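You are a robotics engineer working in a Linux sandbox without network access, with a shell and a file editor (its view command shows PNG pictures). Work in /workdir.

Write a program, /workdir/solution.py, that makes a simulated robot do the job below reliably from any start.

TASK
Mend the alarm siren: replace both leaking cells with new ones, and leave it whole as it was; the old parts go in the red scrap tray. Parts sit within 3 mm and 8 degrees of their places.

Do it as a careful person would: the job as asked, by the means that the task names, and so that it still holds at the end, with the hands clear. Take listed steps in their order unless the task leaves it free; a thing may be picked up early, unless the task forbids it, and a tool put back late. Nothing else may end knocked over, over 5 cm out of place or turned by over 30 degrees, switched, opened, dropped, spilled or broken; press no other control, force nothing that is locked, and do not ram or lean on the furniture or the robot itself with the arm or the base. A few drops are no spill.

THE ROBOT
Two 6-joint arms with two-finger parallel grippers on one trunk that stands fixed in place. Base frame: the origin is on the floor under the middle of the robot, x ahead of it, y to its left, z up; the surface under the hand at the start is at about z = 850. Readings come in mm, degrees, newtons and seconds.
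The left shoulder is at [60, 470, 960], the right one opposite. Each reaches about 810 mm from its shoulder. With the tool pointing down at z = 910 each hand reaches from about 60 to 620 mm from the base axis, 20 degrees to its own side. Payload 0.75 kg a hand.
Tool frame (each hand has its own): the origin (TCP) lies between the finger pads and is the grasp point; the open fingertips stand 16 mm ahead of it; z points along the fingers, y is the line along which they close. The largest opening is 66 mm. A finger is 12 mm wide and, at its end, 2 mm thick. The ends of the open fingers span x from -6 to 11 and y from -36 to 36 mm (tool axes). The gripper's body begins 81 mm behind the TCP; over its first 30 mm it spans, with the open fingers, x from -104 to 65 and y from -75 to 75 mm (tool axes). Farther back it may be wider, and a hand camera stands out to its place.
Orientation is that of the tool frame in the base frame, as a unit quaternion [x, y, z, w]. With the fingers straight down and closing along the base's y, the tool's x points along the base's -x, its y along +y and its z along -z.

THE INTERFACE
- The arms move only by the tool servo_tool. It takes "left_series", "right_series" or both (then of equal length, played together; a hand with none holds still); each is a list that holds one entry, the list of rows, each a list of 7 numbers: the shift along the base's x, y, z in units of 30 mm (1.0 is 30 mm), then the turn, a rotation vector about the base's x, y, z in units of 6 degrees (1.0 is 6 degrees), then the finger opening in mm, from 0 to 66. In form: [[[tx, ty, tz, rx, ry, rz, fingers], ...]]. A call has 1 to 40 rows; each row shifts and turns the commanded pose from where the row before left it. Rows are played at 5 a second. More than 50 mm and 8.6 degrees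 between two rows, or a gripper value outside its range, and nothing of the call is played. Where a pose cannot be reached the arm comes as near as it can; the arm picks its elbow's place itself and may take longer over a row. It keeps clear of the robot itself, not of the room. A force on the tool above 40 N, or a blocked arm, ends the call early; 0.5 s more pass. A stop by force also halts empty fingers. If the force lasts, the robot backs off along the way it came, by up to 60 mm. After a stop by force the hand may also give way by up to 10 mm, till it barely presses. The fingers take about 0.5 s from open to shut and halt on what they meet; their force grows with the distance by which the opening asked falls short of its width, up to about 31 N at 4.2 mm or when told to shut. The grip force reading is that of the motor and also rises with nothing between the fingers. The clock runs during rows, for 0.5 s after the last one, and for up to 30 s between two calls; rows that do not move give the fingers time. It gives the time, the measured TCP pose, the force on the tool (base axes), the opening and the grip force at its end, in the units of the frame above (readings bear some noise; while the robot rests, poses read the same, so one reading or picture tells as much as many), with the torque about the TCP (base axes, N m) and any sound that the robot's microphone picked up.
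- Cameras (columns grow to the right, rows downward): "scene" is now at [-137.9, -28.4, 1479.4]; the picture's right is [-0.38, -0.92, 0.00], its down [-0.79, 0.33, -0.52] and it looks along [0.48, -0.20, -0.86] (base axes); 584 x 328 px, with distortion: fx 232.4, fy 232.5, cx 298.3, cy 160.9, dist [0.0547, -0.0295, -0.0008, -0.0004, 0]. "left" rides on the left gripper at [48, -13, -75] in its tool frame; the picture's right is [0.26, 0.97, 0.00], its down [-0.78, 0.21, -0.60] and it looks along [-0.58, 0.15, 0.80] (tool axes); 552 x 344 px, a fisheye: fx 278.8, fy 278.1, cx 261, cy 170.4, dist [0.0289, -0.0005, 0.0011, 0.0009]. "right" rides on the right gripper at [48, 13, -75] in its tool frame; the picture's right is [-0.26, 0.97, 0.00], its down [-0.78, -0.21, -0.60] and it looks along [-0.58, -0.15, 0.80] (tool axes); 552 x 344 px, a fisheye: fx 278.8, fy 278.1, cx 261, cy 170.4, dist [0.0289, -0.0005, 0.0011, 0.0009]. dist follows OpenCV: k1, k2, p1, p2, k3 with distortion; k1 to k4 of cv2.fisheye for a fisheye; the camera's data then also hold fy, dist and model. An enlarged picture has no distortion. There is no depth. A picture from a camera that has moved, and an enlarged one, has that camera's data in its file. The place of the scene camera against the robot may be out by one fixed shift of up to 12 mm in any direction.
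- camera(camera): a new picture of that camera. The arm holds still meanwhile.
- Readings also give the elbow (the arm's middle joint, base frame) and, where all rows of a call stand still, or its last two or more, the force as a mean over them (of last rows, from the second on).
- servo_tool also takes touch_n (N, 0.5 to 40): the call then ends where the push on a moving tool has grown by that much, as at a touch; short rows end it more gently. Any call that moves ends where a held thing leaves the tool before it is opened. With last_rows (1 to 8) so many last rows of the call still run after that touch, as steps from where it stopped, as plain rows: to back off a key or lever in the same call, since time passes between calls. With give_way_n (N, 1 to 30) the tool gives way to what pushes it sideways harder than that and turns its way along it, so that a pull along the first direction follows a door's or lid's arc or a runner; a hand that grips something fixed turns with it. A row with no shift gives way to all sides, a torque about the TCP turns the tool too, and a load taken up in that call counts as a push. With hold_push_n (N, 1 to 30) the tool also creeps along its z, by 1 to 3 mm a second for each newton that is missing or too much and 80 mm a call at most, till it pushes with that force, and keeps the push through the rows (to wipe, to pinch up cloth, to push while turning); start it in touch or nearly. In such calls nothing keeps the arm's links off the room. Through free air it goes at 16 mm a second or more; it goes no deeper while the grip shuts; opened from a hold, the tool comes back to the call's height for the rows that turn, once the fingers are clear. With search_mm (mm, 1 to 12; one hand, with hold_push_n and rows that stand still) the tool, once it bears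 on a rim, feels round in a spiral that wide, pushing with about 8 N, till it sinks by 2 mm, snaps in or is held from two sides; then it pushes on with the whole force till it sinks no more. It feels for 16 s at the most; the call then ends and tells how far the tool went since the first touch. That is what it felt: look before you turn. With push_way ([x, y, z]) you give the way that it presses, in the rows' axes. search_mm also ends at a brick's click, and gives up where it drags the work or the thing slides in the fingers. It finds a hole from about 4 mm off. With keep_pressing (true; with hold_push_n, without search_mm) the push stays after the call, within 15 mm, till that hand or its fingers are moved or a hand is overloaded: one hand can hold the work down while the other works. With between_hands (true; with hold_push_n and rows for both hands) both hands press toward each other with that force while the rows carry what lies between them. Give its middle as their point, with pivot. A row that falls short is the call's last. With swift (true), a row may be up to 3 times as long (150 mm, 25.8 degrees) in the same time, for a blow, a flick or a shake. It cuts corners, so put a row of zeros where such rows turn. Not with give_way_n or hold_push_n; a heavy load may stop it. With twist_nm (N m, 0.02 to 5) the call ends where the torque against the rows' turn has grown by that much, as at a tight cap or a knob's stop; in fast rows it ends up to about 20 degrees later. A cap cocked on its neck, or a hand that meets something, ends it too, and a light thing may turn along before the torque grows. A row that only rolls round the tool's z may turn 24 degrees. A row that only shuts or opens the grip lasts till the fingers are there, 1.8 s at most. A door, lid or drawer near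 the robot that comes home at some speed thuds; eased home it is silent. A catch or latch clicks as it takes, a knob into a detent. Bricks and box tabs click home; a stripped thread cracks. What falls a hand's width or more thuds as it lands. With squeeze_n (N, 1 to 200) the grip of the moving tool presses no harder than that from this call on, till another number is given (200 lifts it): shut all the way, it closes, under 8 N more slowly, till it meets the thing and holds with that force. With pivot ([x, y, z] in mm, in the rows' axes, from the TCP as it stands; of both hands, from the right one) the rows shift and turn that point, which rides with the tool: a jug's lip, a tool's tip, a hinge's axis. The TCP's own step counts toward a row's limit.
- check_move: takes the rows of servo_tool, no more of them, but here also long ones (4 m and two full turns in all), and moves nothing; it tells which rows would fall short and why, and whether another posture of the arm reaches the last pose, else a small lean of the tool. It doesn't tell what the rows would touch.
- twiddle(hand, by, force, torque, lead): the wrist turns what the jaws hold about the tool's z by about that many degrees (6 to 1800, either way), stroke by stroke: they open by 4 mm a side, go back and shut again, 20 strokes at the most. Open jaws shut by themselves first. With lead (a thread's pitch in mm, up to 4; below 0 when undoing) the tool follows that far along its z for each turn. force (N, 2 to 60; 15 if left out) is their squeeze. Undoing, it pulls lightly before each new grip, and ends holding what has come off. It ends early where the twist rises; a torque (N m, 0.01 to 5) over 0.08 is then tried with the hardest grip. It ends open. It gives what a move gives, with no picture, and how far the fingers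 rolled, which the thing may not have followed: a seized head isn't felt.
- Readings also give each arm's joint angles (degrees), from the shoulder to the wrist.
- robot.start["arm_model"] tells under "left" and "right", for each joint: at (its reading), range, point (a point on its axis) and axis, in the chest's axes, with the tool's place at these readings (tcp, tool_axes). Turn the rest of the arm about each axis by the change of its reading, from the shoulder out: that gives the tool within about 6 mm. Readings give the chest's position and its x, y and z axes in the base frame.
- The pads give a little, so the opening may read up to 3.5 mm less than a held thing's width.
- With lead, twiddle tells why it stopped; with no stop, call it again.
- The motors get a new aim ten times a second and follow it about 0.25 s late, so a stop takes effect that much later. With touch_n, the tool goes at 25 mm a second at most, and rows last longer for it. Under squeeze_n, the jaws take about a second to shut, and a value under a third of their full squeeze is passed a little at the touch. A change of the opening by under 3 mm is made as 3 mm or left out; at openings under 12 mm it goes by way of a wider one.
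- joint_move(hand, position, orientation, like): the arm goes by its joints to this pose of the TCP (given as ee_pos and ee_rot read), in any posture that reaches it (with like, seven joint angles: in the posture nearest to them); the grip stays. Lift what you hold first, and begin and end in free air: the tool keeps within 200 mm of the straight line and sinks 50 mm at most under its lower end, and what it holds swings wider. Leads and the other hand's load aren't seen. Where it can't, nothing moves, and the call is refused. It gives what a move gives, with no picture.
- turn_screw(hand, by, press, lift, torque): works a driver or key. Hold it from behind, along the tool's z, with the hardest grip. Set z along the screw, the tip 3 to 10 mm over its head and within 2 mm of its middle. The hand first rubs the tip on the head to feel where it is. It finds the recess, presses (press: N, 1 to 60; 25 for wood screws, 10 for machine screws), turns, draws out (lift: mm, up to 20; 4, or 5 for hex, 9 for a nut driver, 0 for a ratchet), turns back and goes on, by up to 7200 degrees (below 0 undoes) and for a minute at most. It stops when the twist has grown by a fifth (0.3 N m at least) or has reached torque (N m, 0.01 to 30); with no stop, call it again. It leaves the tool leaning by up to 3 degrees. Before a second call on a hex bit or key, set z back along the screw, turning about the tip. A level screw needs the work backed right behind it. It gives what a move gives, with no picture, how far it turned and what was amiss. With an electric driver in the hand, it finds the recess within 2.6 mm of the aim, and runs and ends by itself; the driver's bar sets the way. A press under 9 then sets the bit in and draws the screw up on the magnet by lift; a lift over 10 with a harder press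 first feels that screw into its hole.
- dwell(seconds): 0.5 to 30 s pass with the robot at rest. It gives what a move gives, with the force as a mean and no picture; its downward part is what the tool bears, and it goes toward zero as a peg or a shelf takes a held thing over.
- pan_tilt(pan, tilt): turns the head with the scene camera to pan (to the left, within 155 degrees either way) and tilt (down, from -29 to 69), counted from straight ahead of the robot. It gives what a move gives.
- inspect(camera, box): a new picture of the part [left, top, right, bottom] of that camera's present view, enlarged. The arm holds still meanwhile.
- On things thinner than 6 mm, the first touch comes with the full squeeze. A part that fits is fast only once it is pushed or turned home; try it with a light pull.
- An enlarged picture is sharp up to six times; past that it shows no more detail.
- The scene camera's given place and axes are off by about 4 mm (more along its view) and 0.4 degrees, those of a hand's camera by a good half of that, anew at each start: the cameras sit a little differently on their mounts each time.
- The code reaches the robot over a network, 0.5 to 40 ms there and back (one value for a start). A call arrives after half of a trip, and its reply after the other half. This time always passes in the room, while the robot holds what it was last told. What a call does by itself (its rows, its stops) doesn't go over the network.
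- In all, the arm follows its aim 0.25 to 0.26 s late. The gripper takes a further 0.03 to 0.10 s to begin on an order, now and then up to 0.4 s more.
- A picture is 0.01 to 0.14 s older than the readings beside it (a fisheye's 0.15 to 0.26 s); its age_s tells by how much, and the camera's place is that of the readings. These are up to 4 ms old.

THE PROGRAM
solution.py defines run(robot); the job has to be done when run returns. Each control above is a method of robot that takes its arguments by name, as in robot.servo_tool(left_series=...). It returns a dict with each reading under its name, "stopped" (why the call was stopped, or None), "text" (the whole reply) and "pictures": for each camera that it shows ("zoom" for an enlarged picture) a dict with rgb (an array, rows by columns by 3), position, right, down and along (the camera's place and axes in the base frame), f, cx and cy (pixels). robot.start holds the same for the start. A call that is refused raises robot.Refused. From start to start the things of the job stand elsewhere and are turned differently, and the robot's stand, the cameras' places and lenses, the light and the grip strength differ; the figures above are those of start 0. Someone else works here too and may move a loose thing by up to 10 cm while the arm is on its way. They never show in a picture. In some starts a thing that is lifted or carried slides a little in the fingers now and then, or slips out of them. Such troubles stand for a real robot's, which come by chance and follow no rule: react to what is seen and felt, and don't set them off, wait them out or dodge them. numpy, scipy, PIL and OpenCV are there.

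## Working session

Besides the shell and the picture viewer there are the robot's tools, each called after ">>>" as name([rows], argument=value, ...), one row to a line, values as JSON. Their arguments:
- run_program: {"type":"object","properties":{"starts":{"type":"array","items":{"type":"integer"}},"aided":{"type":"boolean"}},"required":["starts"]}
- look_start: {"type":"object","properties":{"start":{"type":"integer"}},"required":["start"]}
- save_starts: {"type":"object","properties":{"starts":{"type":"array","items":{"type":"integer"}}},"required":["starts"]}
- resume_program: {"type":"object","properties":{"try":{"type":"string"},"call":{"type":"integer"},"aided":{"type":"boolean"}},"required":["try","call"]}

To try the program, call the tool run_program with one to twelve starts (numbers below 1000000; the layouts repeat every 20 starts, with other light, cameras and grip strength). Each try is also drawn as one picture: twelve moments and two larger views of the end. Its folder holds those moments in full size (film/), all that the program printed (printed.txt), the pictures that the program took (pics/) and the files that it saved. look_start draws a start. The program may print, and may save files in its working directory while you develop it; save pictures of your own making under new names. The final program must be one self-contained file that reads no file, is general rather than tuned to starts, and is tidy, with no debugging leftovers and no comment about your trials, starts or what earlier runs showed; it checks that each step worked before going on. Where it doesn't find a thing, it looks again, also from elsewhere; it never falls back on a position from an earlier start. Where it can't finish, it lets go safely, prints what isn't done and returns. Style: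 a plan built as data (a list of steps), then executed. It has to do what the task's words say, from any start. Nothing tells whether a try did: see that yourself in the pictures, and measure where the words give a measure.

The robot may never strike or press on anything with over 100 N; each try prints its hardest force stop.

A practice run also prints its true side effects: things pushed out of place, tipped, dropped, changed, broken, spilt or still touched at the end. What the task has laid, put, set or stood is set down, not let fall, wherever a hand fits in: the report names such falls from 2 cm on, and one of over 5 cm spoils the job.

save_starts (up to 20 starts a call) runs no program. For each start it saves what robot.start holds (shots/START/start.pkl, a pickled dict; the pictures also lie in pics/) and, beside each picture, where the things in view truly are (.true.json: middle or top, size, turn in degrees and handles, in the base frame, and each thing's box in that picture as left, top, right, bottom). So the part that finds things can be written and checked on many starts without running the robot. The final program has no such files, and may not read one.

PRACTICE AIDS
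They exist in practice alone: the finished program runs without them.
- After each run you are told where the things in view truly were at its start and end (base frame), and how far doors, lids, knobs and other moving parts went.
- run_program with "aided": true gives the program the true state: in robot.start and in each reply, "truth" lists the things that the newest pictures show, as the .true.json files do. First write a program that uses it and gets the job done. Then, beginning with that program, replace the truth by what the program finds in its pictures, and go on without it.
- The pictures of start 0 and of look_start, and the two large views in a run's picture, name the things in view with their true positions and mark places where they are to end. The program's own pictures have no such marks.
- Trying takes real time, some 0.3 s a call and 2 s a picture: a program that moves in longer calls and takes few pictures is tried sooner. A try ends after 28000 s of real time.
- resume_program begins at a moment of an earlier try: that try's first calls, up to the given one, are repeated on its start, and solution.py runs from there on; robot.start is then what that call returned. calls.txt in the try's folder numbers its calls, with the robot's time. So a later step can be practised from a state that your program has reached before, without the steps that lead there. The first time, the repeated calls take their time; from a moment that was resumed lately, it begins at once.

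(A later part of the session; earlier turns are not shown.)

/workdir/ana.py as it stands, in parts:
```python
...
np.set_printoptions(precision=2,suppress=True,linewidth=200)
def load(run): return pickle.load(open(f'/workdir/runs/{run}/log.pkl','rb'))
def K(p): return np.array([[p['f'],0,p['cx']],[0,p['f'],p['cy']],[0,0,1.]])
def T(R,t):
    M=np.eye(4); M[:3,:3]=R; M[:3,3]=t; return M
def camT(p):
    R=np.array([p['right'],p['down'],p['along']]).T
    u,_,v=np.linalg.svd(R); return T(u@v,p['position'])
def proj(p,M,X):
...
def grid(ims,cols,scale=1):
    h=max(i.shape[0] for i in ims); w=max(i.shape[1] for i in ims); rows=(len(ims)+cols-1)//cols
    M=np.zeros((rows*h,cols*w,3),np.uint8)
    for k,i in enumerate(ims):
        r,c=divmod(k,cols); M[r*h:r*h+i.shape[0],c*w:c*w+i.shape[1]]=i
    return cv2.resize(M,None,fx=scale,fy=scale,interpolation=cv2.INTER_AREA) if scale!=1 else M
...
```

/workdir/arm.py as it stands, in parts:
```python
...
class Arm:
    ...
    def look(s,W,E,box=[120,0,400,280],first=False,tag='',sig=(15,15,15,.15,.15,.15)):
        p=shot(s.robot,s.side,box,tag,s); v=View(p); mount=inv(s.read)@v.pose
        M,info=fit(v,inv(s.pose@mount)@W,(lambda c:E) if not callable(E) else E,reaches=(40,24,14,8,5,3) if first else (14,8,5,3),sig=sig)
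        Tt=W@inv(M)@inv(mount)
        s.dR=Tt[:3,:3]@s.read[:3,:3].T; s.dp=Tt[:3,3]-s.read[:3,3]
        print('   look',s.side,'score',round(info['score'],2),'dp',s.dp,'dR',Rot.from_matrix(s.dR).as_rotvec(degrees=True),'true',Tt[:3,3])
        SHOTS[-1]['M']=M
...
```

View /tmp/m.png

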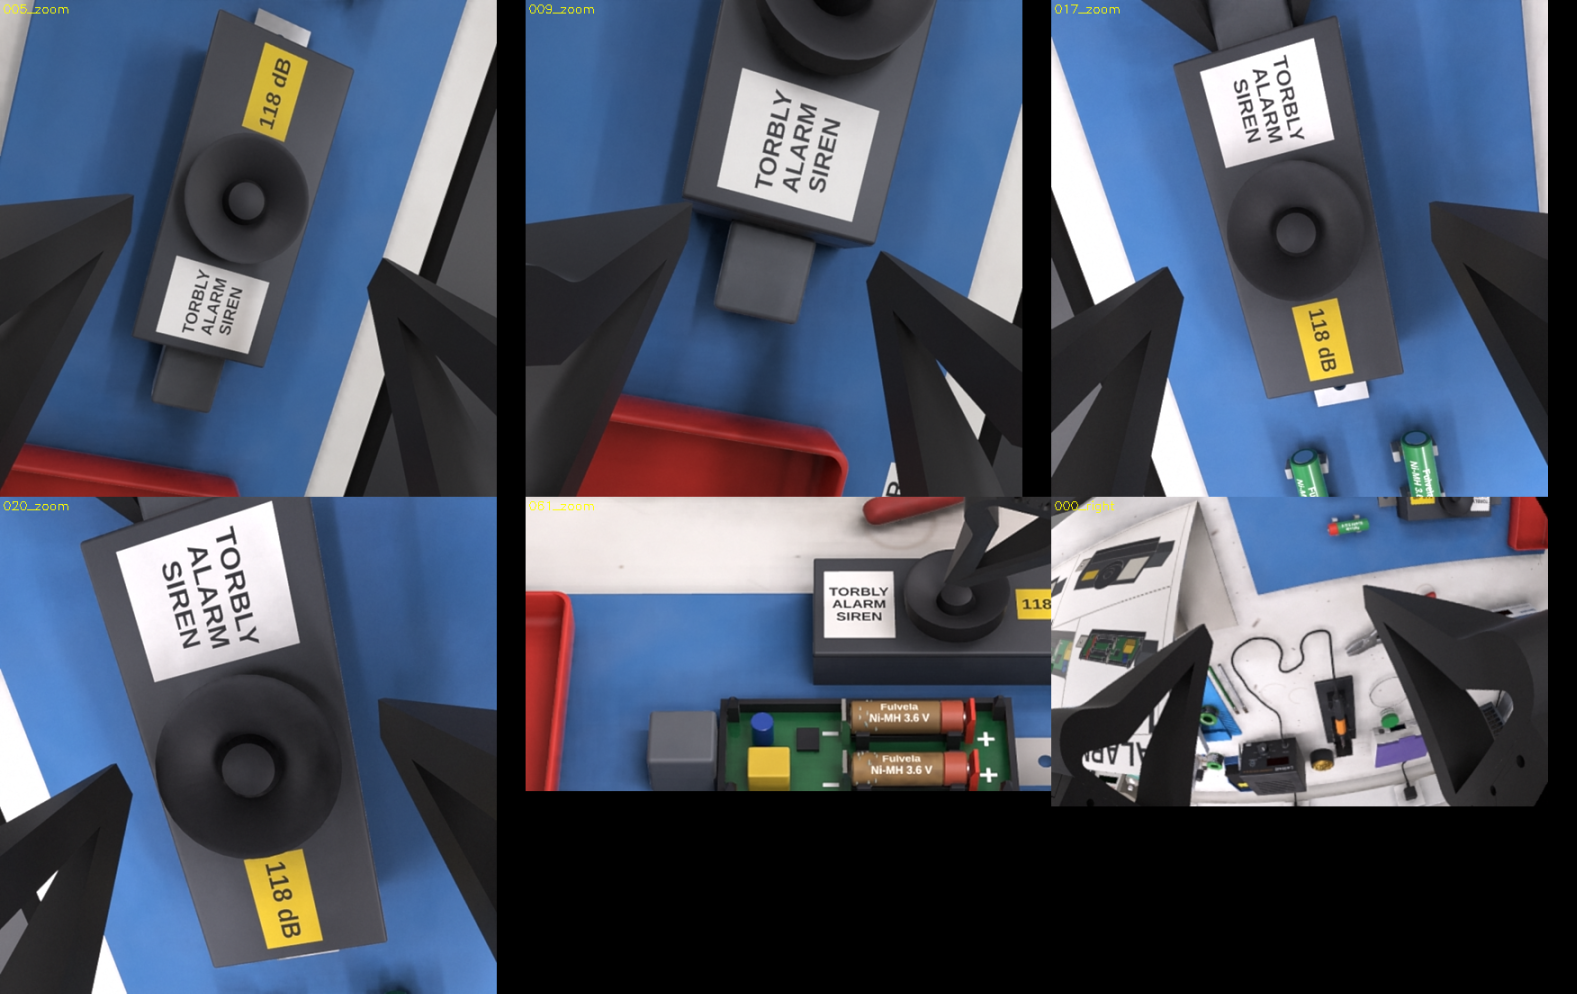

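```bash
mkdir -p /workdir/src; cd /workdir; cat > src/p1_vision.py <<'E'
"""Mend the alarm siren: cover off, leaking cells into the tray, new cells in, cover on.

Lengths are in mm, angles in degrees, forces in newtons; poses are 4 x 4 matrices.
The siren's frame has its origin under the middle of the case, x toward the
mounting tab and z up. The cover shares that frame while it is on. A cell's
frame lies in its middle, with x toward its red end.
"""
from collections import namedtuple

import cv2
import numpy as np
from scipy.spatial.transform import Rotation


class Trouble(Exception):
    """A step did not go as it should; it is begun again with a fresh look."""


# ---------------------------------------------------------------- geometry

def frame(axes=np.eye(3), origin=(0, 0, 0)):
    pose = np.eye(4)
    pose[:3, :3], pose[:3, 3] = axes, origin
    return pose


def shift(x=0, y=0, z=0):
    return frame(origin=(x, y, z))


def spin(vector):
    return Rotation.from_rotvec(vector, degrees=True).as_matrix()


def turn(x=0, y=0, z=0):
    return frame(spin((x, y, z)))


def inverse(pose):
    return frame(pose[:3, :3].T, -pose[:3, :3].T @ pose[:3, 3])


def apply(pose, points):
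    return np.asarray(points, float) @ pose[:3, :3].T + pose[:3, 3]


def squared(columns):
    """The rotation matrix nearest to three roughly square axes."""
    u, _, v = np.linalg.svd(np.transpose(columns))
    return u @ v


def difference(a, b):
    """The shift and the rotation vector that take pose b to pose a."""
    rotation = Rotation.from_matrix(a[:3, :3] @ b[:3, :3].T)
    return np.r_[a[:3, 3] - b[:3, 3], rotation.as_rotvec(degrees=True)]


def displaced(pose, by):
    return frame(spin(by[3:]) @ pose[:3, :3], pose[:3, 3] + by[:3])


def apart(a, b):
    """Distance and angle between two poses."""
    return np.linalg.norm(difference(a, b).reshape(2, 3), axis=1)


def heading(pose):
    return np.degrees(np.arctan2(pose[1, 0], pose[0, 0]))


def levelled(pose, z):
    return shift(*pose[:2, 3], z) @ turn(z=heading(pose))


def corners(bounds):
    return np.array(np.meshgrid(*np.reshape(bounds, (3, 2)))).reshape(3, -1).T


# ---------------------------------------------------------------- pictures

LIGHT, DARK, YELLOW, RED, GREEN, BLUE, UNBLUE, BROWN = range(8)


def contrasts(rgb):
    """Per colour name, a measure that is higher inside a patch of that colour than around it."""
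    r, g, b = np.moveaxis(np.log(rgb + 12), -1, 0)
    light = (r + g + b) / 3
    return np.stack([light, -light, np.minimum(r, g) - b, r - np.maximum(g, b),
                     g - np.maximum(r, b), b - r, r - b, r - b], -1)


def colour_masks(rgb):
    """Per colour name, which pixels have it; lightness is judged against the blue board."""
    r, g, b = np.moveaxis(np.log(rgb + 12), -1, 0)
    light, warm, lime = (r + g + b) / 3, r - g, g - b
    blue = (b - r > 0.4) & (lime < -0.08)
    board = np.percentile(light[blue], 70) if blue.mean() > 0.01 else np.median(light)
    grey = (abs(warm) < 0.16) & (abs(lime) < 0.18)
    return [grey & (light > min(board + 0.15, 5.4)),
            ~blue & (light < board - 0.15) & (abs(warm) < 0.25) & (abs(lime) < 0.3),
            (lime > 0.5) & (warm > -0.1) & (warm < 0.45),
            (warm > 0.45) & (lime < 0.4),
            (warm < -0.2) & (lime > 0.1),
            blue, ~blue,
            (warm > 0.08) & (warm < 0.42) & (lime > 0.12) & (lime < 0.5)]


class View:
    """An enlarged picture and the pose of its camera."""

    def __init__(self, picture):
        self.focal, self.centre = picture["f"], np.array([picture["cx"], picture["cy"]])
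        axes = squared([picture["right"], picture["down"], picture["along"]])
        self.pose = frame(axes, picture["position"])
        self.rgb = cv2.GaussianBlur(picture["rgb"].astype(np.float32), (0, 0), 0.8)
        self.masks = colour_masks(self.rgb)
        self.clear = (self.rgb.max(-1) > 1).astype(np.float32)
        self.clear = cv2.erode(self.clear, np.ones((7, 7)), borderValue=0)

    def project(self, pose, points):
        seen = apply(inverse(self.pose) @ pose, points)
        return seen[..., :2] / np.maximum(seen[..., 2:], 1) * self.focal + self.centre

    def hide(self, pose, points):
        """Leave out the part of the picture that a convex body covers."""
        hull = cv2.convexHull(np.round(self.project(pose, points)).astype(np.int32))
        cv2.fillConvexPoly(self.clear, hull, 0)

    def eye(self, pose):
        return apply(inverse(pose), self.pose[:3, 3])


def sample(image, pixels):
    pixels = np.atleast_3d(pixels.T).T.astype(np.float32)
    return cv2.remap(image, pixels[..., 0], pixels[..., 1], cv2.INTER_LINEAR)


# ---------------------------------------------------------------- edge models
# An edge point is a row: place (3), tangent (3), outward direction (3), colour inside it.

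def line(a, b, outward, colour, trim=0.8, step=1.5):
    a, b = np.array(a, float), np.array(b, float)
    length = np.linalg.norm(b - a)
    along = np.linspace(trim, length - trim, max(2, int((length - 2 * trim) / step) + 1))
    tangent = (b - a) / length
    return np.array([[*(a + s * tangent), *tangent, *outward, colour] for s in along])


def rectangle(x0, x1, y0, y1, z, colour):
    return np.vstack([line((x0, y0, z), (x1, y0, z), (0, -1, 0), colour),
                      line((x0, y1, z), (x1, y1, z), (0, 1, 0), colour),
                      line((x0, y0, z), (x0, y1, z), (-1, 0, 0), colour),
                      line((x1, y0, z), (x1, y1, z), (1, 0, 0), colour)])


def circle(x, y, z, radius, colour):
    angles = np.linspace(0, 2 * np.pi, 16, endpoint=False)
    return np.array([[x + radius * c, y + radius * s, z, -s, c, 0, c, s, 0, colour]
                     for c, s in zip(np.cos(angles), np.sin(angles))])


def silhouette(bounds, eye, colour, **spacing):
    """The edges of a box at which a face that is seen meets one that is not."""
    ends, axes, edges = np.reshape(bounds, (3, 2)).astype(float), np.eye(3), []
    for i, j, k in ((0, 1, 2), (1, 2, 0), (2, 0, 1)):
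        for side_i, side_j in ((-1, -1), (-1, 1), (1, -1), (1, 1)):
            outward = side_i * axes[i] + side_j * axes[j]
            a = np.where(outward > 0, ends[:, 1], ends[:, 0])
            b = np.where(axes[k] > 0, ends[:, 1], a)
            if side_i * (eye - a)[i] * side_j * (eye - a)[j] < 0 and b[k] - a[k] > 2.5:
                edges.append(line(a, b, outward, colour, **spacing))
    return np.vstack(edges)


def unhidden(edges, eye, boxes):
    points = edges[:, :3]
    rays = np.where(abs(eye - points) < 1e-6, 1e-6, eye - points)
    keep = np.ones(len(edges), bool)
    for bounds in boxes:
        low, high = np.reshape(bounds, (3, 2)).T
        a, b = (low + 0.3 - points) / rays, (high - 0.3 - points) / rays
        near, far = np.minimum(a, b).max(1), np.maximum(a, b).min(1)
        keep &= (near >= far) | (far <= 0)
    return edges[keep]


def match_edges(view, pose, edges, reach, width=3):
    """Where each model point's edge is in the picture, sought along its normal."""
    points, rows = edges[:, :3], np.arange(len(edges))
    pixels = view.project(pose, points)
    tangent = view.project(pose, points + 0.1 * edges[:, 3:6]) - pixels
    outward = view.project(pose, points + 0.1 * edges[:, 6:9]) - pixels
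    normal = tangent[:, ::-1] * (1, -1) / (np.linalg.norm(tangent, axis=1)[:, None] + 1e-9)
    normal *= np.where((normal * outward).sum(1) < 0, -1, 1)[:, None]
    offsets = np.arange(-reach - width - 1, reach + width + 2)
    ladder = pixels[:, None] + offsets[:, None] * normal[:, None]
    colours = sample(view.rgb, ladder)
    profile = contrasts(colours)[rows, :, edges[:, 9].astype(int)]
    middle = np.arange(width, len(offsets) - width)
    steps = sum(profile[:, middle - k] - profile[:, middle + k] for k in range(1, width + 1))
    steps *= (sample(view.clear, ladder)[:, middle] > 0.99) / width
    peaks = (steps[:, 1:-1] >= steps[:, :-2]) & (steps[:, 1:-1] > steps[:, 2:])
    merit = peaks * steps[:, 1:-1] * np.exp(-0.5 * (offsets[middle[1:-1]] / reach) ** 2)
    at = merit.argmax(1) + width + 1
    outside = colours[rows, at + width][:, None]
    swing = colours[rows, at - width][:, None] - outside
    across = colours[rows[:, None], at[:, None] + np.arange(1 - width, width)] - outside
    share = np.clip((across * swing).sum(-1) / ((swing ** 2).sum(-1) + 1e-6), 0, 1)
    found = pixels + (offsets[at] - width + 0.5 + share.sum(1))[:, None] * normal
    visible = sample(view.clear, pixels[:, None])[:, 0] > 0.99
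    matched = visible & (steps[rows, at - width] > 0.12) & (merit.max(1) > 0)
    return found, normal, matched, visible


def fit(view, guess, model, spread, reaches):
    """Fit an edge model to a picture; spread is how far the pose may stray from the guess.

    Gives the pose and the share of the visible edge points that agree with it.
    """
    prior, change = np.diag(1 / np.square(spread, dtype=float)), np.zeros(6)

    def posed(by):
        return guess @ frame(spin(by[3:]), by[:3])

    def misses(by):
        return ((view.project(posed(by), edges[:, :3]) - found) * normal).sum(1)

    for reach in reaches:
        edges = model(view.eye(posed(change)))
        found, normal, matched, visible = match_edges(view, posed(change), edges, reach)
        for k in range(6):
            miss = misses(change)
            slope = np.stack([(misses(change + d) - miss) * 1e3 for d in np.eye(6) / 1e3], 1)
            scale = max(0.5 * reach * 0.7 ** k, 0.6)
            weighted = slope.T * matched / (1 + (miss / scale) ** 2) ** 2 / (2 * scale) ** 2
            change -= np.linalg.solve(weighted @ slope + prior, weighted @ miss + prior @ change)
    agreeing = matched & (abs(misses(change)) < 1.5)
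    return posed(change), agreeing.sum() / max(visible.sum(), 0.35 * len(edges))


def likeness(view, pose, shape):
    """How well the picture's colours agree with a shape at a pose, from -1 to 1."""
    score = 0
    for colour, weight, points in shape.patches:
        signs = (2.0 * view.masks[colour] - 1).astype(np.float32) * view.clear
        score += weight * sample(signs, view.project(pose, points)[:, None]).mean()
    return score / sum(abs(weight) for _, weight, _ in shape.patches)


def search(view, shape, middle, span, count=1, cell=2.0):
    """The places within a span around a level pose where a shape's colours show best."""
    rim = int(max(np.linalg.norm(p[:, :2], axis=1).max() for _, _, p in shape.patches) / cell) + 1
    nx, ny = (int(s / cell) for s in span)
    x, y = np.meshgrid(np.arange(-nx - rim, nx + rim + 1), np.arange(-ny - rim, ny + rim + 1))
    plans = []
    for colour, weight, points in shape.patches:
        signs = (2.0 * view.masks[colour] - 1).astype(np.float32) * view.clear
        plane = np.stack([x * cell, y * cell, np.full(x.shape, points[0, 2])], -1)
        plan = sample(cv2.blur(signs, (3, 3)), view.project(middle, plane))
        plans.append(cv2.blur(plan, (2, 2)) * np.float32(weight / len(points)))
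    angles = np.arange(0, 360, 5)
    scores = np.zeros((len(angles), 2 * ny + 1, 2 * nx + 1), np.float32)
    for score, angle in zip(scores, angles):
        for plan, (_, _, points) in zip(plans, shape.patches):
            for i, j in np.round(apply(turn(z=angle), points)[:, :2] / cell).astype(int) + rim:
                score += plan[j:j + 2 * ny + 1, i:i + 2 * nx + 1]
    scores /= sum(abs(weight) for _, weight, _ in shape.patches)
    places = []
    for _ in range(count):
        k, j, i = np.unravel_index(scores.argmax(), scores.shape)
        pose = middle @ shift((i - nx) * cell, (j - ny) * cell) @ turn(z=angles[k])
        places.append((scores[k, j, i], pose))
        near = apply(inverse(pose) @ middle, np.stack([x, y, 0 * x], -1) * cell)[rim:-rim, rim:-rim]
        scores[:, (abs(near[..., :2]) < 1.5 * np.array(shape.bounds[1:4:2])).all(-1)] = -1
    return places


# ---------------------------------------------------------------- the things

Shape = namedtuple("Shape", "name bounds rest patches edges")
Shape.__doc__ = """A kind of thing: its box, its origin's height when it lies on the board,
its patches of colour, and its edges as a function of the eye's place."""


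def patch(colour, weight, xs, ys, z):
    return colour, weight, np.array([(x, y, z) for x in xs for y in ys], float)


def cover_edges(eye):
    edges = np.vstack([rectangle(-60, -28, -20, 20, 34, LIGHT),
                       rectangle(28, 60, -9, 9, 34, YELLOW)])
    return unhidden(edges, eye, [(-23, 23, -14, 14, 34, 46)])


def base_edges(eye):
    walls = [(-65, 65, -29, -26, 0, 12), (-65, 65, 26, 29, 0, 12), (-65, 65, -29, 29, 0, 2),
             (-65, -62, -29, 29, 0, 12), (62, 65, -29, 29, 0, 12)]
    block, relay = (-95, -65, -14, 14, 0, 24), (-51.7, -34.3, -18, -2.2, 5.75, 18.2)
    edges = [silhouette((-65, 65, -29, 29, 0, 12), eye, UNBLUE, step=2.7),
             silhouette((65, 89, -13, 13, 0, 3), eye, UNBLUE), circle(79, 0, 3, 3.3, BLUE),
             silhouette(block, eye, UNBLUE), silhouette(relay, eye, YELLOW)]
    for y, mark in ((-14, -9.7), (14, 10.3)):
        edges += [rectangle(-19.6, -12.7, y - 1.05, y + 1.05, 5.75, LIGHT),
                  rectangle(49.3, 56.7, mark - 0.9, mark + 0.9, 5.75, LIGHT),
                  rectangle(52.1, 53.9, mark - 3.7, mark + 3.7, 5.75, LIGHT)]
        walls.append((-11, 47, y - 7, y + 7, 6, 24))
    return unhidden(np.vstack(edges), eye, walls + [block, relay])


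def cell_edges(colour, minus=-24.5, band=14.5, plus=24.0, radius=7.0):
    def edges(eye):
        facing = np.arctan2(eye[2], eye[1])
        half = np.arccos(radius / max(np.hypot(eye[1], eye[2]), radius + 1))
        parts = []
        for angle in (facing - half, facing + half):
            outward = np.array([0, np.cos(angle), np.sin(angle)])
            for a, b, inside in ((minus, band, colour), (band, plus, RED)):
                parts.append(line(radius * outward + (a, 0, 0), radius * outward + (b, 0, 0),
                                  outward, inside, step=1.2))
        for x, way, inside in ((minus, -1, colour), (band, -1, RED), (plus, 1, RED)):
            far_side = x != band and way * (eye[0] - x) > 0
            for angle in facing + np.pi * far_side + np.linspace(-1, 1, 13):
                c, s = np.cos(angle), np.sin(angle)
                outward = (0, c, s) if far_side else (way, 0, 0)
                parts.append([[x, radius * c, radius * s, 0, -s, c, *outward, inside]])
        return np.vstack(parts)
    return edges


def cell_shape(name, colour):
    return Shape(name, (-25, 25, -7, 7, -7, 7), 7,
                 [patch(colour, 3, range(-21, 12, 4), (-4, 0, 4), 3),
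                  patch(RED, 1.5, (17, 21), (-3, 3), 3),
                  patch(colour, -0.7, range(-20, 21, 10), (-12, 12), 3),
                  patch(colour, -0.3, (-31,), (-3, 3), 3)], cell_edges(colour))


COVER = Shape("cover", (-65, 65, -29, 29, 12, 46), -12,
              [patch(YELLOW, 2, range(32, 57, 6), (-6, 0, 6), 34),
               patch(LIGHT, 1, (-57, -44, -31), (-17, -8, 8, 17), 34),
               patch(DARK, 1, range(-55, 56, 22), (-24.5, 24.5), 34),
               patch(DARK, 0.7, (32, 44, 56), (-14, 14), 34),
               patch(DARK, 0.3, (-15, 0, 15), (-10, 10), 34)], cover_edges)
BASE = Shape("open siren", (-95, 89, -29, 29, 0, 24), 0,
             [patch(YELLOW, 2, (-48, -43, -38), (-15, -10, -5), 18),
              patch(LIGHT, 1, (72, 85), (-9, -3, 3, 9), 3),
              patch(GREEN, 0.5, (-57, -26, 58), (-20, 0, 20), 6),
              patch(DARK, 0.7, (-90, -80, -70), (-9, 0, 9), 22),
              patch(UNBLUE, 1, range(-60, 61, 20), (-26, 26), 10),
              patch(BLUE, 0.7, (-85, 80), (-26, 26), 0)], base_edges)
TRAY = Shape("tray", (-50, 50, -65, 65, 0, 22), 0,
             [patch(RED, 2, range(-44, 45, 22), range(-58, 59, 29), 18),
              patch(RED, -1, (-58, 58), range(-50, 51, 25), 18),
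              patch(RED, -1, range(-40, 41, 20), (-74, 74), 18)],
             lambda eye: silhouette((-50, 50, -65, 65, 0, 22), eye, RED, trim=10, step=2.5))
OLD_CELL = cell_shape("leaking cell", BROWN)
NEW_CELL = cell_shape("new cell", GREEN)
E
cat > dv.py <<'E'
"""offline helpers"""
import pickle,cv2,numpy as np,time,glob,json
np.set_printoptions(precision=2,suppress=True,linewidth=200)
exec(open('/workdir/src/p1_vision.py').read())
from ana import grid,plot
def load(run):
    d=glob.glob(f'/workdir/runs/{run}*')[0]; return pickle.load(open(d+'/log.pkl','rb'))
def draw(view,items,s=1,gamma=.75,text=None):
    im=(255*(view.rgb[:,:,::-1]/255.)**gamma).astype(np.uint8)
    im[view.clear<.5]=im[view.clear<.5]*.7+(40,0,40)
    im=cv2.resize(im,None,fx=s,fy=s,interpolation=cv2.INTER_CUBIC)
    for pose,model in items:
        E=model(view.eye(pose)); f,n,ok,vis=match_edges(view,pose,E,3); uv=view.project(pose,E[:,:3]); good=ok&(abs(((uv-f)*n).sum(1))<1.5)
        for u,g,v in zip(uv,good,vis):
            if v: cv2.circle(im,tuple(((u+.5)*s*16-8).astype(int)),16,(0,255,0) if g else (255,0,255),-1,cv2.LINE_AA,4)
    if text: cv2.putText(im,text,(3,14),0,.45,(0,255,255),1)
    return im
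def show(ims,cols,scale=1,f='/tmp/m.png'): cv2.imwrite(f,grid(ims,cols,scale))
def pp(p): return np.r_[p[:3,3],Rotation.from_matrix(p[:3,:3]).as_euler('xyz',degrees=True)].round(1).tolist()
E
cat > t1.py <<'E'
from dv import *
S,LL,RL=load('011')
W=shift(317,-30,858)@turn(z=-90)
ims=[]
for k,l in enumerate(S):
    v=View(l['pic']); t=time.process_time()
    sh=COVER if k<4 else BASE
    if l['cam']=='scene': continue
    (sc,g),=search(v,sh,W,(110,110))
    P,q=fit(v,g,sh.edges,(15,15,15,8,8,8),(24,14,8,5,3)); items=[(P,sh.edges)]
    print(k,sh.name,round(sc,2),pp(inverse(W)@g),round(q,2),pp(inverse(W)@P),round(time.process_time()-t,2))
    if k>=4:
        for sc,g in search(v,OLD_CELL,P@shift(z=17),(80,60),3):
            C,q=fit(v,g,OLD_CELL.edges,(8,8,8,.1,8,8),(10,6,4,3)); print('     old',round(sc,2),pp(inverse(P)@g),round(q,2),pp(inverse(P)@C))
            if sc>.4: items.append((C,OLD_CELL.edges))
    ims.append(draw(v,items,text=str(k)))
show(ims[2:11],3,.9)
E
python t1.py
```

```text
0 cover 0.65 [6.0, 2.0, 0.0, 0.0, 0.0, -5.0] 1.0 [3.9, 2.0, -5.1, 4.0, 1.2, -3.3] 0.08
1 cover 0.19 [4.0, -4.0, 0.0, 0.0, 0.0, 0.0] 1.0 [3.5, -6.2, -6.6, 4.4, 1.1, -3.9] 0.07
2 cover 0.97 [14.0, 2.0, 0.0, 0.0, 0.0, 0.0] 1.0 [12.6, 0.5, 2.9, -2.0, -1.5, -0.9] 0.07
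3 cover 0.92 [12.0, 2.0, 0.0, 0.0, 0.0, 0.0] 1.0 [11.7, 1.4, 3.1, -1.9, -1.7, -0.9] 0.07
4 open siren 0.38 [2.0, -6.0, 0.0, 0.0, 0.0, -5.0] 0.79 [4.2, -6.1, -7.3, 3.2, -0.3, -3.6] 0.09
     old 0.27 [16.0, -14.0, 17.0, 0.0, 0.0, 0.0] 0.49 [16.0, -14.1, 21.9, -0.0, 0.4, -1.6]
     old 0.24 [10.0, 0.0, 17.0, 0.0, 0.0, 60.0] 0.12 [11.2, 0.9, 16.8, 0.0, -0.6, 59.1]
     old 0.18 [4.0, 30.0, 17.0, 0.0, 0.0, 80.0] 0.2 [4.8, 30.6, 17.3, -0.0, -0.3, 82.0]
6 open siren 0.81 [16.0, 8.0, 0.0, 0.0, 0.0, 0.0] 0.85 [11.8, 6.0, 4.0, -0.4, -2.1, -1.5] 0.09
     old 0.79 [20.0, 14.0, 17.0, 0.0, 0.0, -5.0] 0.75 [16.7, 12.7, 20.3, -0.1, -2.4, -1.1]
     old 0.79 [20.0, -12.0, 17.0, 0.0, 0.0, 0.0] 0.76 [16.3, -15.0, 21.6, -0.0, -0.6, 0.0]
     old 0.36 [28.0, 2.0, 17.0, 0.0, 0.0, -55.0] 0.15 [28.6, 2.0, 16.5, 0.1, -2.4, -57.9]
7 open siren 0.7 [16.0, 8.0, 0.0, 0.0, 0.0, 0.0] 0.8 [10.7, 6.7, 3.6, -1.0, -1.8, -1.4] 0.1
     old 0.83 [20.0, -14.0, 17.0, 0.0, 0.0, -5.0] 0.69 [20.4, -15.0, 20.6, 0.0, 0.7, 0.4]
     old 0.82 [20.0, 14.0, 17.0, 0.0, 0.0, -5.0] 0.68 [20.4, 12.1, 20.7, -0.0, -0.6, -0.6]
     old 0.36 [32.0, 2.0, 17.0, 0.0, 0.0, -60.0] 0.18 [32.6, 2.6, 15.0, 0.0, -0.7, -62.3]
8 open siren 0.56 [62.0, 96.0, 0.0, 0.0, 0.0, 165.0] 0.09 [61.8, 98.4, -0.7, 1.3, -0.6, 163.5] 0.1
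     old 0.3 [48.0, -42.0, 17.0, 0.0, 0.0, 115.0] 0.3 [52.8, -40.4, 16.7, -0.0, 0.2, 114.7]
     old 0.3 [34.0, -44.0, 17.0, 0.0, 0.0, 80.0] 0.1 [33.0, -45.6, 19.0, 0.0, -1.0, 79.7]
     old 0.28 [58.0, -38.0, 17.0, 0.0, 0.0, 130.0] 0.35 [57.2, -39.9, 16.8, -0.0, 0.8, 129.8]
9 open siren 0.74 [14.0, 2.0, 0.0, 0.0, 0.0, 0.0] 0.89 [12.2, 0.7, 1.3, -2.1, -1.9, -0.9] 0.1
     old 0.9 [20.0, -12.0, 17.0, 0.0, 0.0, 0.0] 0.73 [18.2, -12.8, 25.2, -0.0, -1.7, 0.4]
     old 0.86 [20.0, 16.0, 17.0, 0.0, 0.0, 5.0] 0.81 [15.9, 14.0, 23.6, 0.1, -3.5, 0.1]
     old 0.35 [30.0, 2.0, 17.0, 0.0, 0.0, -60.0] 0.17 [30.5, 2.1, 17.1, -0.0, -0.6, -57.1]
10 open siren 0.4 [14.0, 2.0, 0.0, 0.0, 0.0, 0.0] 0.93 [10.7, 1.4, 0.5, -2.3, -1.8, -0.9] 0.1
     old 0.88 [20.0, -12.0, 17.0, 0.0, 0.0, 0.0] 0.44 [18.7, -15.1, 9.7, -0.0, -2.0, 0.2]
     old 0.87 [20.0, 16.0, 17.0, 0.0, 0.0, 5.0] 0.7 [20.9, 13.9, 20.5, 0.1, -1.2, -0.1]
     old 0.33 [32.0, 2.0, 17.0, 0.0, 0.0, -60.0] 0.15 [32.3, 2.4, 16.4, 0.0, 2.1, -58.1]
11 open siren 0.38 [16.0, 2.0, 0.0, 0.0, 0.0, 0.0] 0.84 [10.6, 3.1, 2.1, -1.9, -1.9, -1.2] 0.11
     old 0.9 [20.0, -12.0, 17.0, 0.0, 0.0, 0.0] 0.49 [20.8, -13.8, 17.2, -0.0, -3.1, 0.6]
     old 0.87 [20.0, 16.0, 17.0, 0.0, 0.0, 5.0] 0.22 [21.0, 15.4, 16.9, 0.0, -1.5, 4.8]
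     old 0.39 [30.0, 0.0, 17.0, 0.0, 0.0, 60.0] 0.15 [29.8, 0.1, 18.2, -0.0, 2.2, 59.2]
12 open siren 0.73 [4.0, 8.0, 0.0, 0.0, 0.0, 0.0] 0.9 [7.8, 5.3, 4.0, -0.9, -2.0, -1.4] 0.11
     old 0.84 [18.0, -14.0, 17.0, 0.0, 0.0, 0.0] 0.83 [19.6, -13.8, 21.5, -0.0, -3.9, 0.1]
     old 0.84 [18.0, 16.0, 17.0, 0.0, 0.0, 0.0] 0.82 [19.6, 13.2, 21.5, 0.0, -4.5, -0.9]
     old 0.35 [26.0, -0.0, 17.0, 0.0, 0.0, 55.0] 0.09 [25.5, -0.3, 15.2, -0.0, 3.1, 55.0]
13 open siren 0.75 [6.0, 8.0, 0.0, 0.0, 0.0, 0.0] 0.83 [7.3, 6.1, 3.7, -1.3, -1.7, -1.4] 0.11
     old 0.88 [18.0, -12.0, 17.0, 0.0, 0.0, 0.0] 0.83 [20.6, -14.0, 21.3, -0.0, -2.7, 0.1]
     old 0.85 [18.0, 16.0, 17.0, 0.0, 0.0, 0.0] 0.83 [20.6, 13.0, 21.7, 0.0, -2.0, -0.5]
     old 0.37 [28.0, 0.0, 17.0, 0.0, 0.0, 60.0] 0.08 [27.0, 0.1, 15.6, -0.0, -0.8, 60.2]
14 open siren 0.26 [70.0, 106.0, 0.0, 0.0, 0.0, 145.0] 0.09 [69.0, 107.8, -3.4, 3.2, -3.1, 143.9] 0.09
     old 0.28 [2.0, -60.0, 17.0, 0.0, 0.0, 5.0] 0.04 [-0.7, -60.4, 15.3, -0.0, 0.4, 4.9]
     old 0.27 [80.0, -54.0, 17.0, 0.0, 0.0, 120.0] 0.24 [81.7, -54.4, 19.5, 0.0, -1.0, 119.6]
     old 0.17 [80.0, -32.0, 17.0, 0.0, 0.0, 105.0] 0.12 [80.0, -33.4, 18.6, 0.0, -0.9, 104.6]
```

View /tmp/m.png

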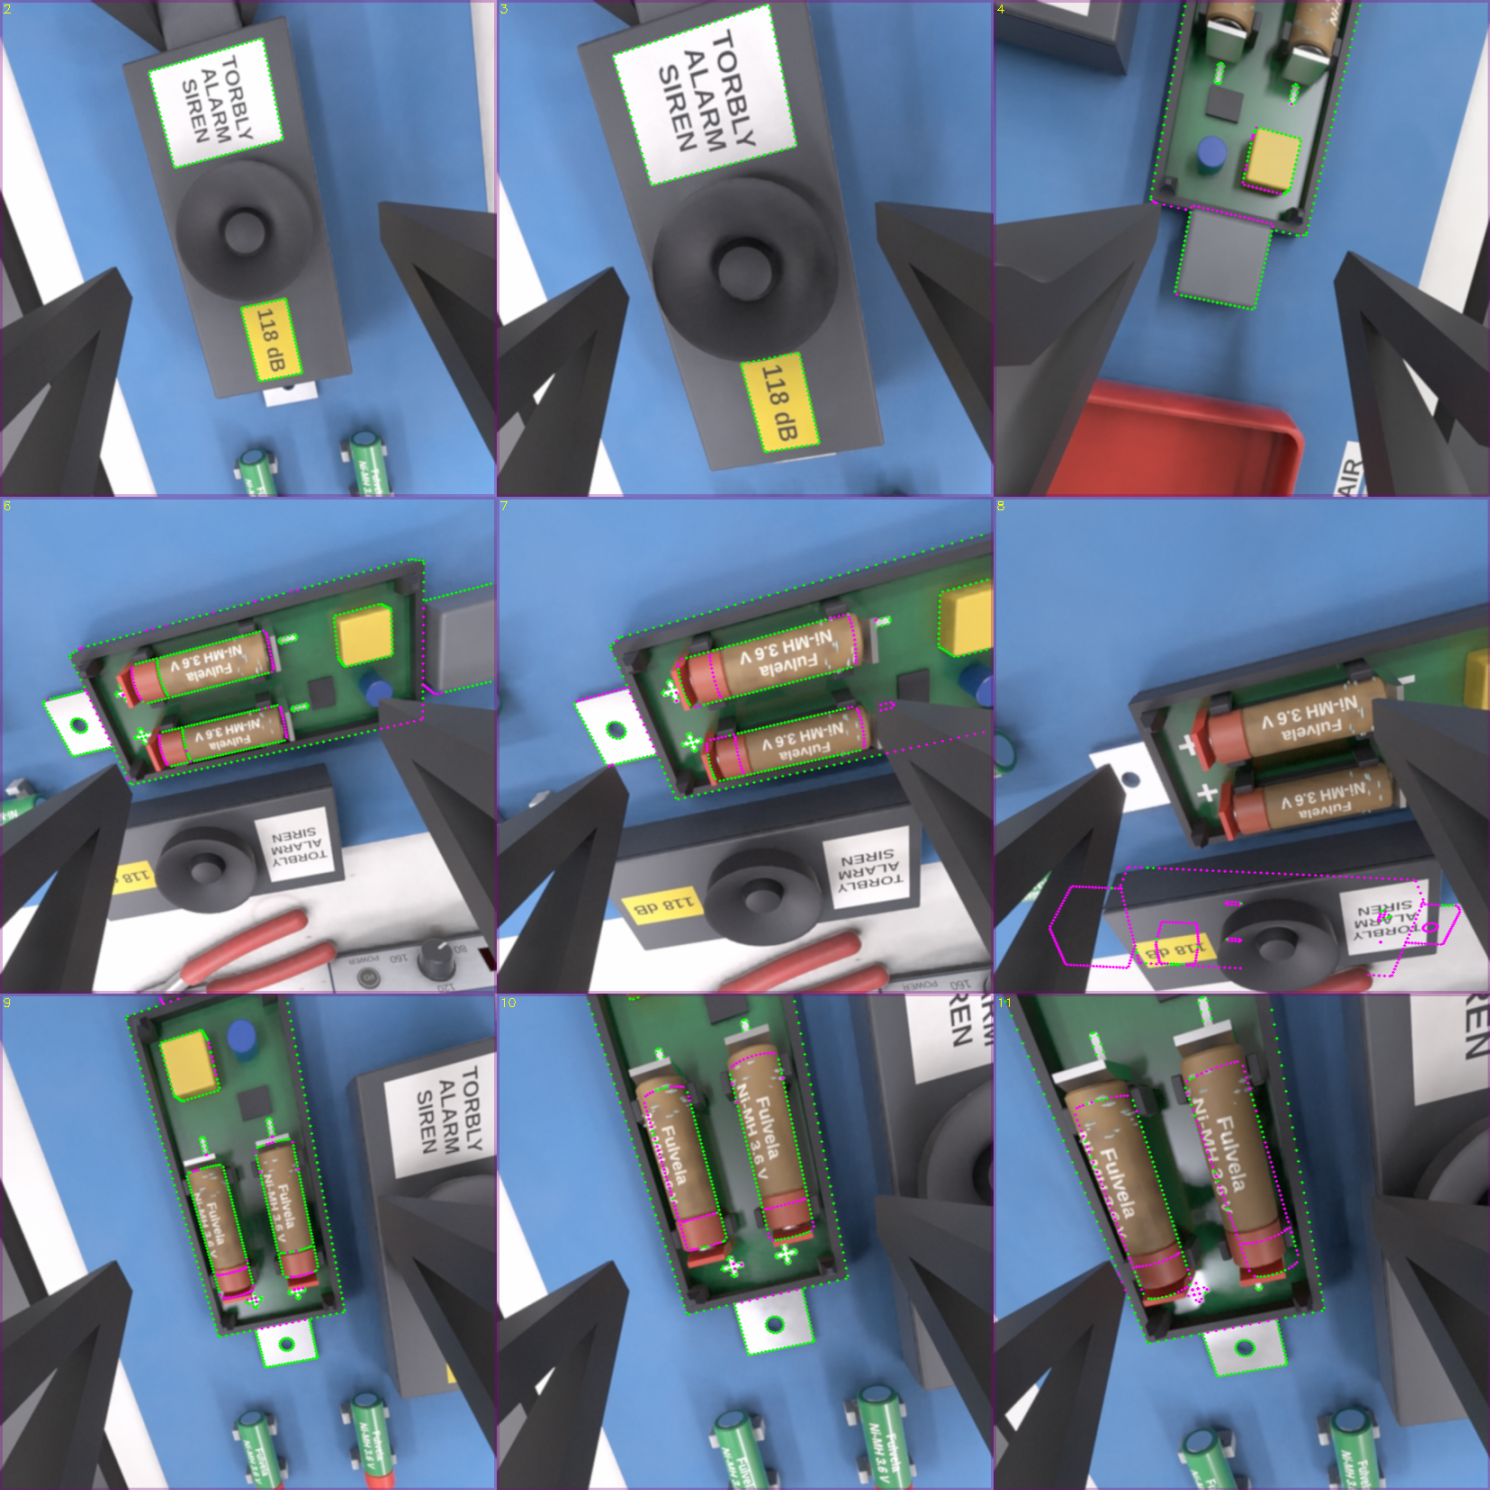

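```bash
cd /workdir; cat >> dv.py <<'E'
from scipy.optimize import least_squares
def bundle(views,poses,model,p,fixed=(),reaches=(8,6,4,3,3),free=True,verbose=True):
    """model(p,eye)->edges with a count that does not depend on small changes of p"""
    names=[k for k in p if k not in fixed]; n=len(names)
    for reach in reaches:
        D=[]
        for v,P in zip(views,poses):
            e=v.eye(P); E,keep=model(p,e); dE=[(model({**p,k:p[k]+1e-5},e)[0][:,:3]-E[:,:3])/1e-5 if len(model({**p,k:p[k]+1e-5},e)[0])==len(E) else (E[:,:3]-model({**p,k:p[k]-1e-5},e)[0][:,:3])/1e-5 for k in names]
            f,nr,ok,vis=match_edges(v,P,E,reach); ok&=keep; D.append((E[ok,:3],np.array(dE)[:,ok],f[ok],nr[ok]))
        def res(x):
            out=[x[:n]*.3,x[n:]*(.05 if free else 100)]
            for i,(v,P) in enumerate(zip(views,poses)):
                E,dE,f,nr=D[i]; b=x[n+6*i:][:6]
                out.append(((v.project(P@frame(spin(b[3:]),b[:3]),E+np.tensordot(x[:n],dE,1))-f)*nr).sum(1))
            return np.concatenate(out)
        s=least_squares(res,np.zeros(n+6*len(views)),loss='cauchy',f_scale=max(.4,reach/5),max_nfev=20,x_scale='jac')
        for k,d in zip(names,s.x): p[k]+=d
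        poses[:]=[P@frame(spin(s.x[n+6*i:][3:6]),s.x[n+6*i:][:3]) for i,P in enumerate(poses)]
    if verbose: print('med',np.median(abs(s.fun)).round(3),{k:round(float(v),2) for k,v in p.items()})
def moved_edges(E,pose):
    E=E.copy(); E[:,:3]=apply(pose,E[:,:3]); E[:,3:6]=E[:,3:6]@pose[:3,:3].T; E[:,6:9]=E[:,6:9]@pose[:3,:3].T; return E
E
cat > t2.py <<'E'
from dv import *
S,LL,RL=load('011')
W=shift(317,-30,858)@turn(z=-90)
ks=[6,7,8,9,10,11,12,13,14]
views=[View(S[k]['pic']) for k in ks]; poses=[]
for v in views:
    best=max((fit(v,W@shift(x,y,2),BASE.edges,(8,8,8,3,3,3),(24,14,8,5,3)) for x in(4,10) for y in(2,8)),key=lambda r:r[1]); poses.append(best[0]); print(round(best[1],2),pp(inverse(W)@best[0]))
p=dict(z=17,y=14,r=7,minus=-25,band=14,plus=24)
def model(p,e):
    E=[base_edges(e)]
    for s in(-1,1):
        C=shift(18,s*p['y'],p['z']); E.append(moved_edges(cell_edges(BROWN,p['minus'],p['band'],p['plus'],p['r'])(apply(inverse(C),e)),C))
    E=np.vstack(E); return E,np.ones(len(E),bool)
bundle(views,poses,model,p,reaches=(12,8,6,4,3,3))
show([draw(v,[(P,lambda e:model(p,e)[0])]) for v,P in zip(views,poses)],3,.9)
E
python t2.py
```

```text
0.84 [11.8, 6.0, 4.0, -0.4, -2.1, -1.5]
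0.8 [10.7, 6.7, 3.6, -1.0, -1.8, -1.4]
0.72 [10.9, 7.2, 3.2, -1.3, -1.5, -1.4]
0.89 [12.2, 0.7, 1.3, -2.1, -1.9, -0.9]
0.93 [10.7, 1.4, 0.5, -2.2, -1.8, -0.9]
0.84 [10.6, 3.1, 2.2, -1.9, -1.8, -1.2]
0.9 [7.8, 5.3, 3.9, -0.8, -2.0, -1.4]
0.84 [7.3, 6.1, 3.7, -1.3, -1.7, -1.4]
0.63 [8.6, 7.0, 3.7, -1.7, -1.5, -1.4]
med 0.262 {'z': 17.0, 'y': 14.07, 'r': 7.29, 'minus': -24.7, 'band': 13.95, 'plus': 23.77}
```

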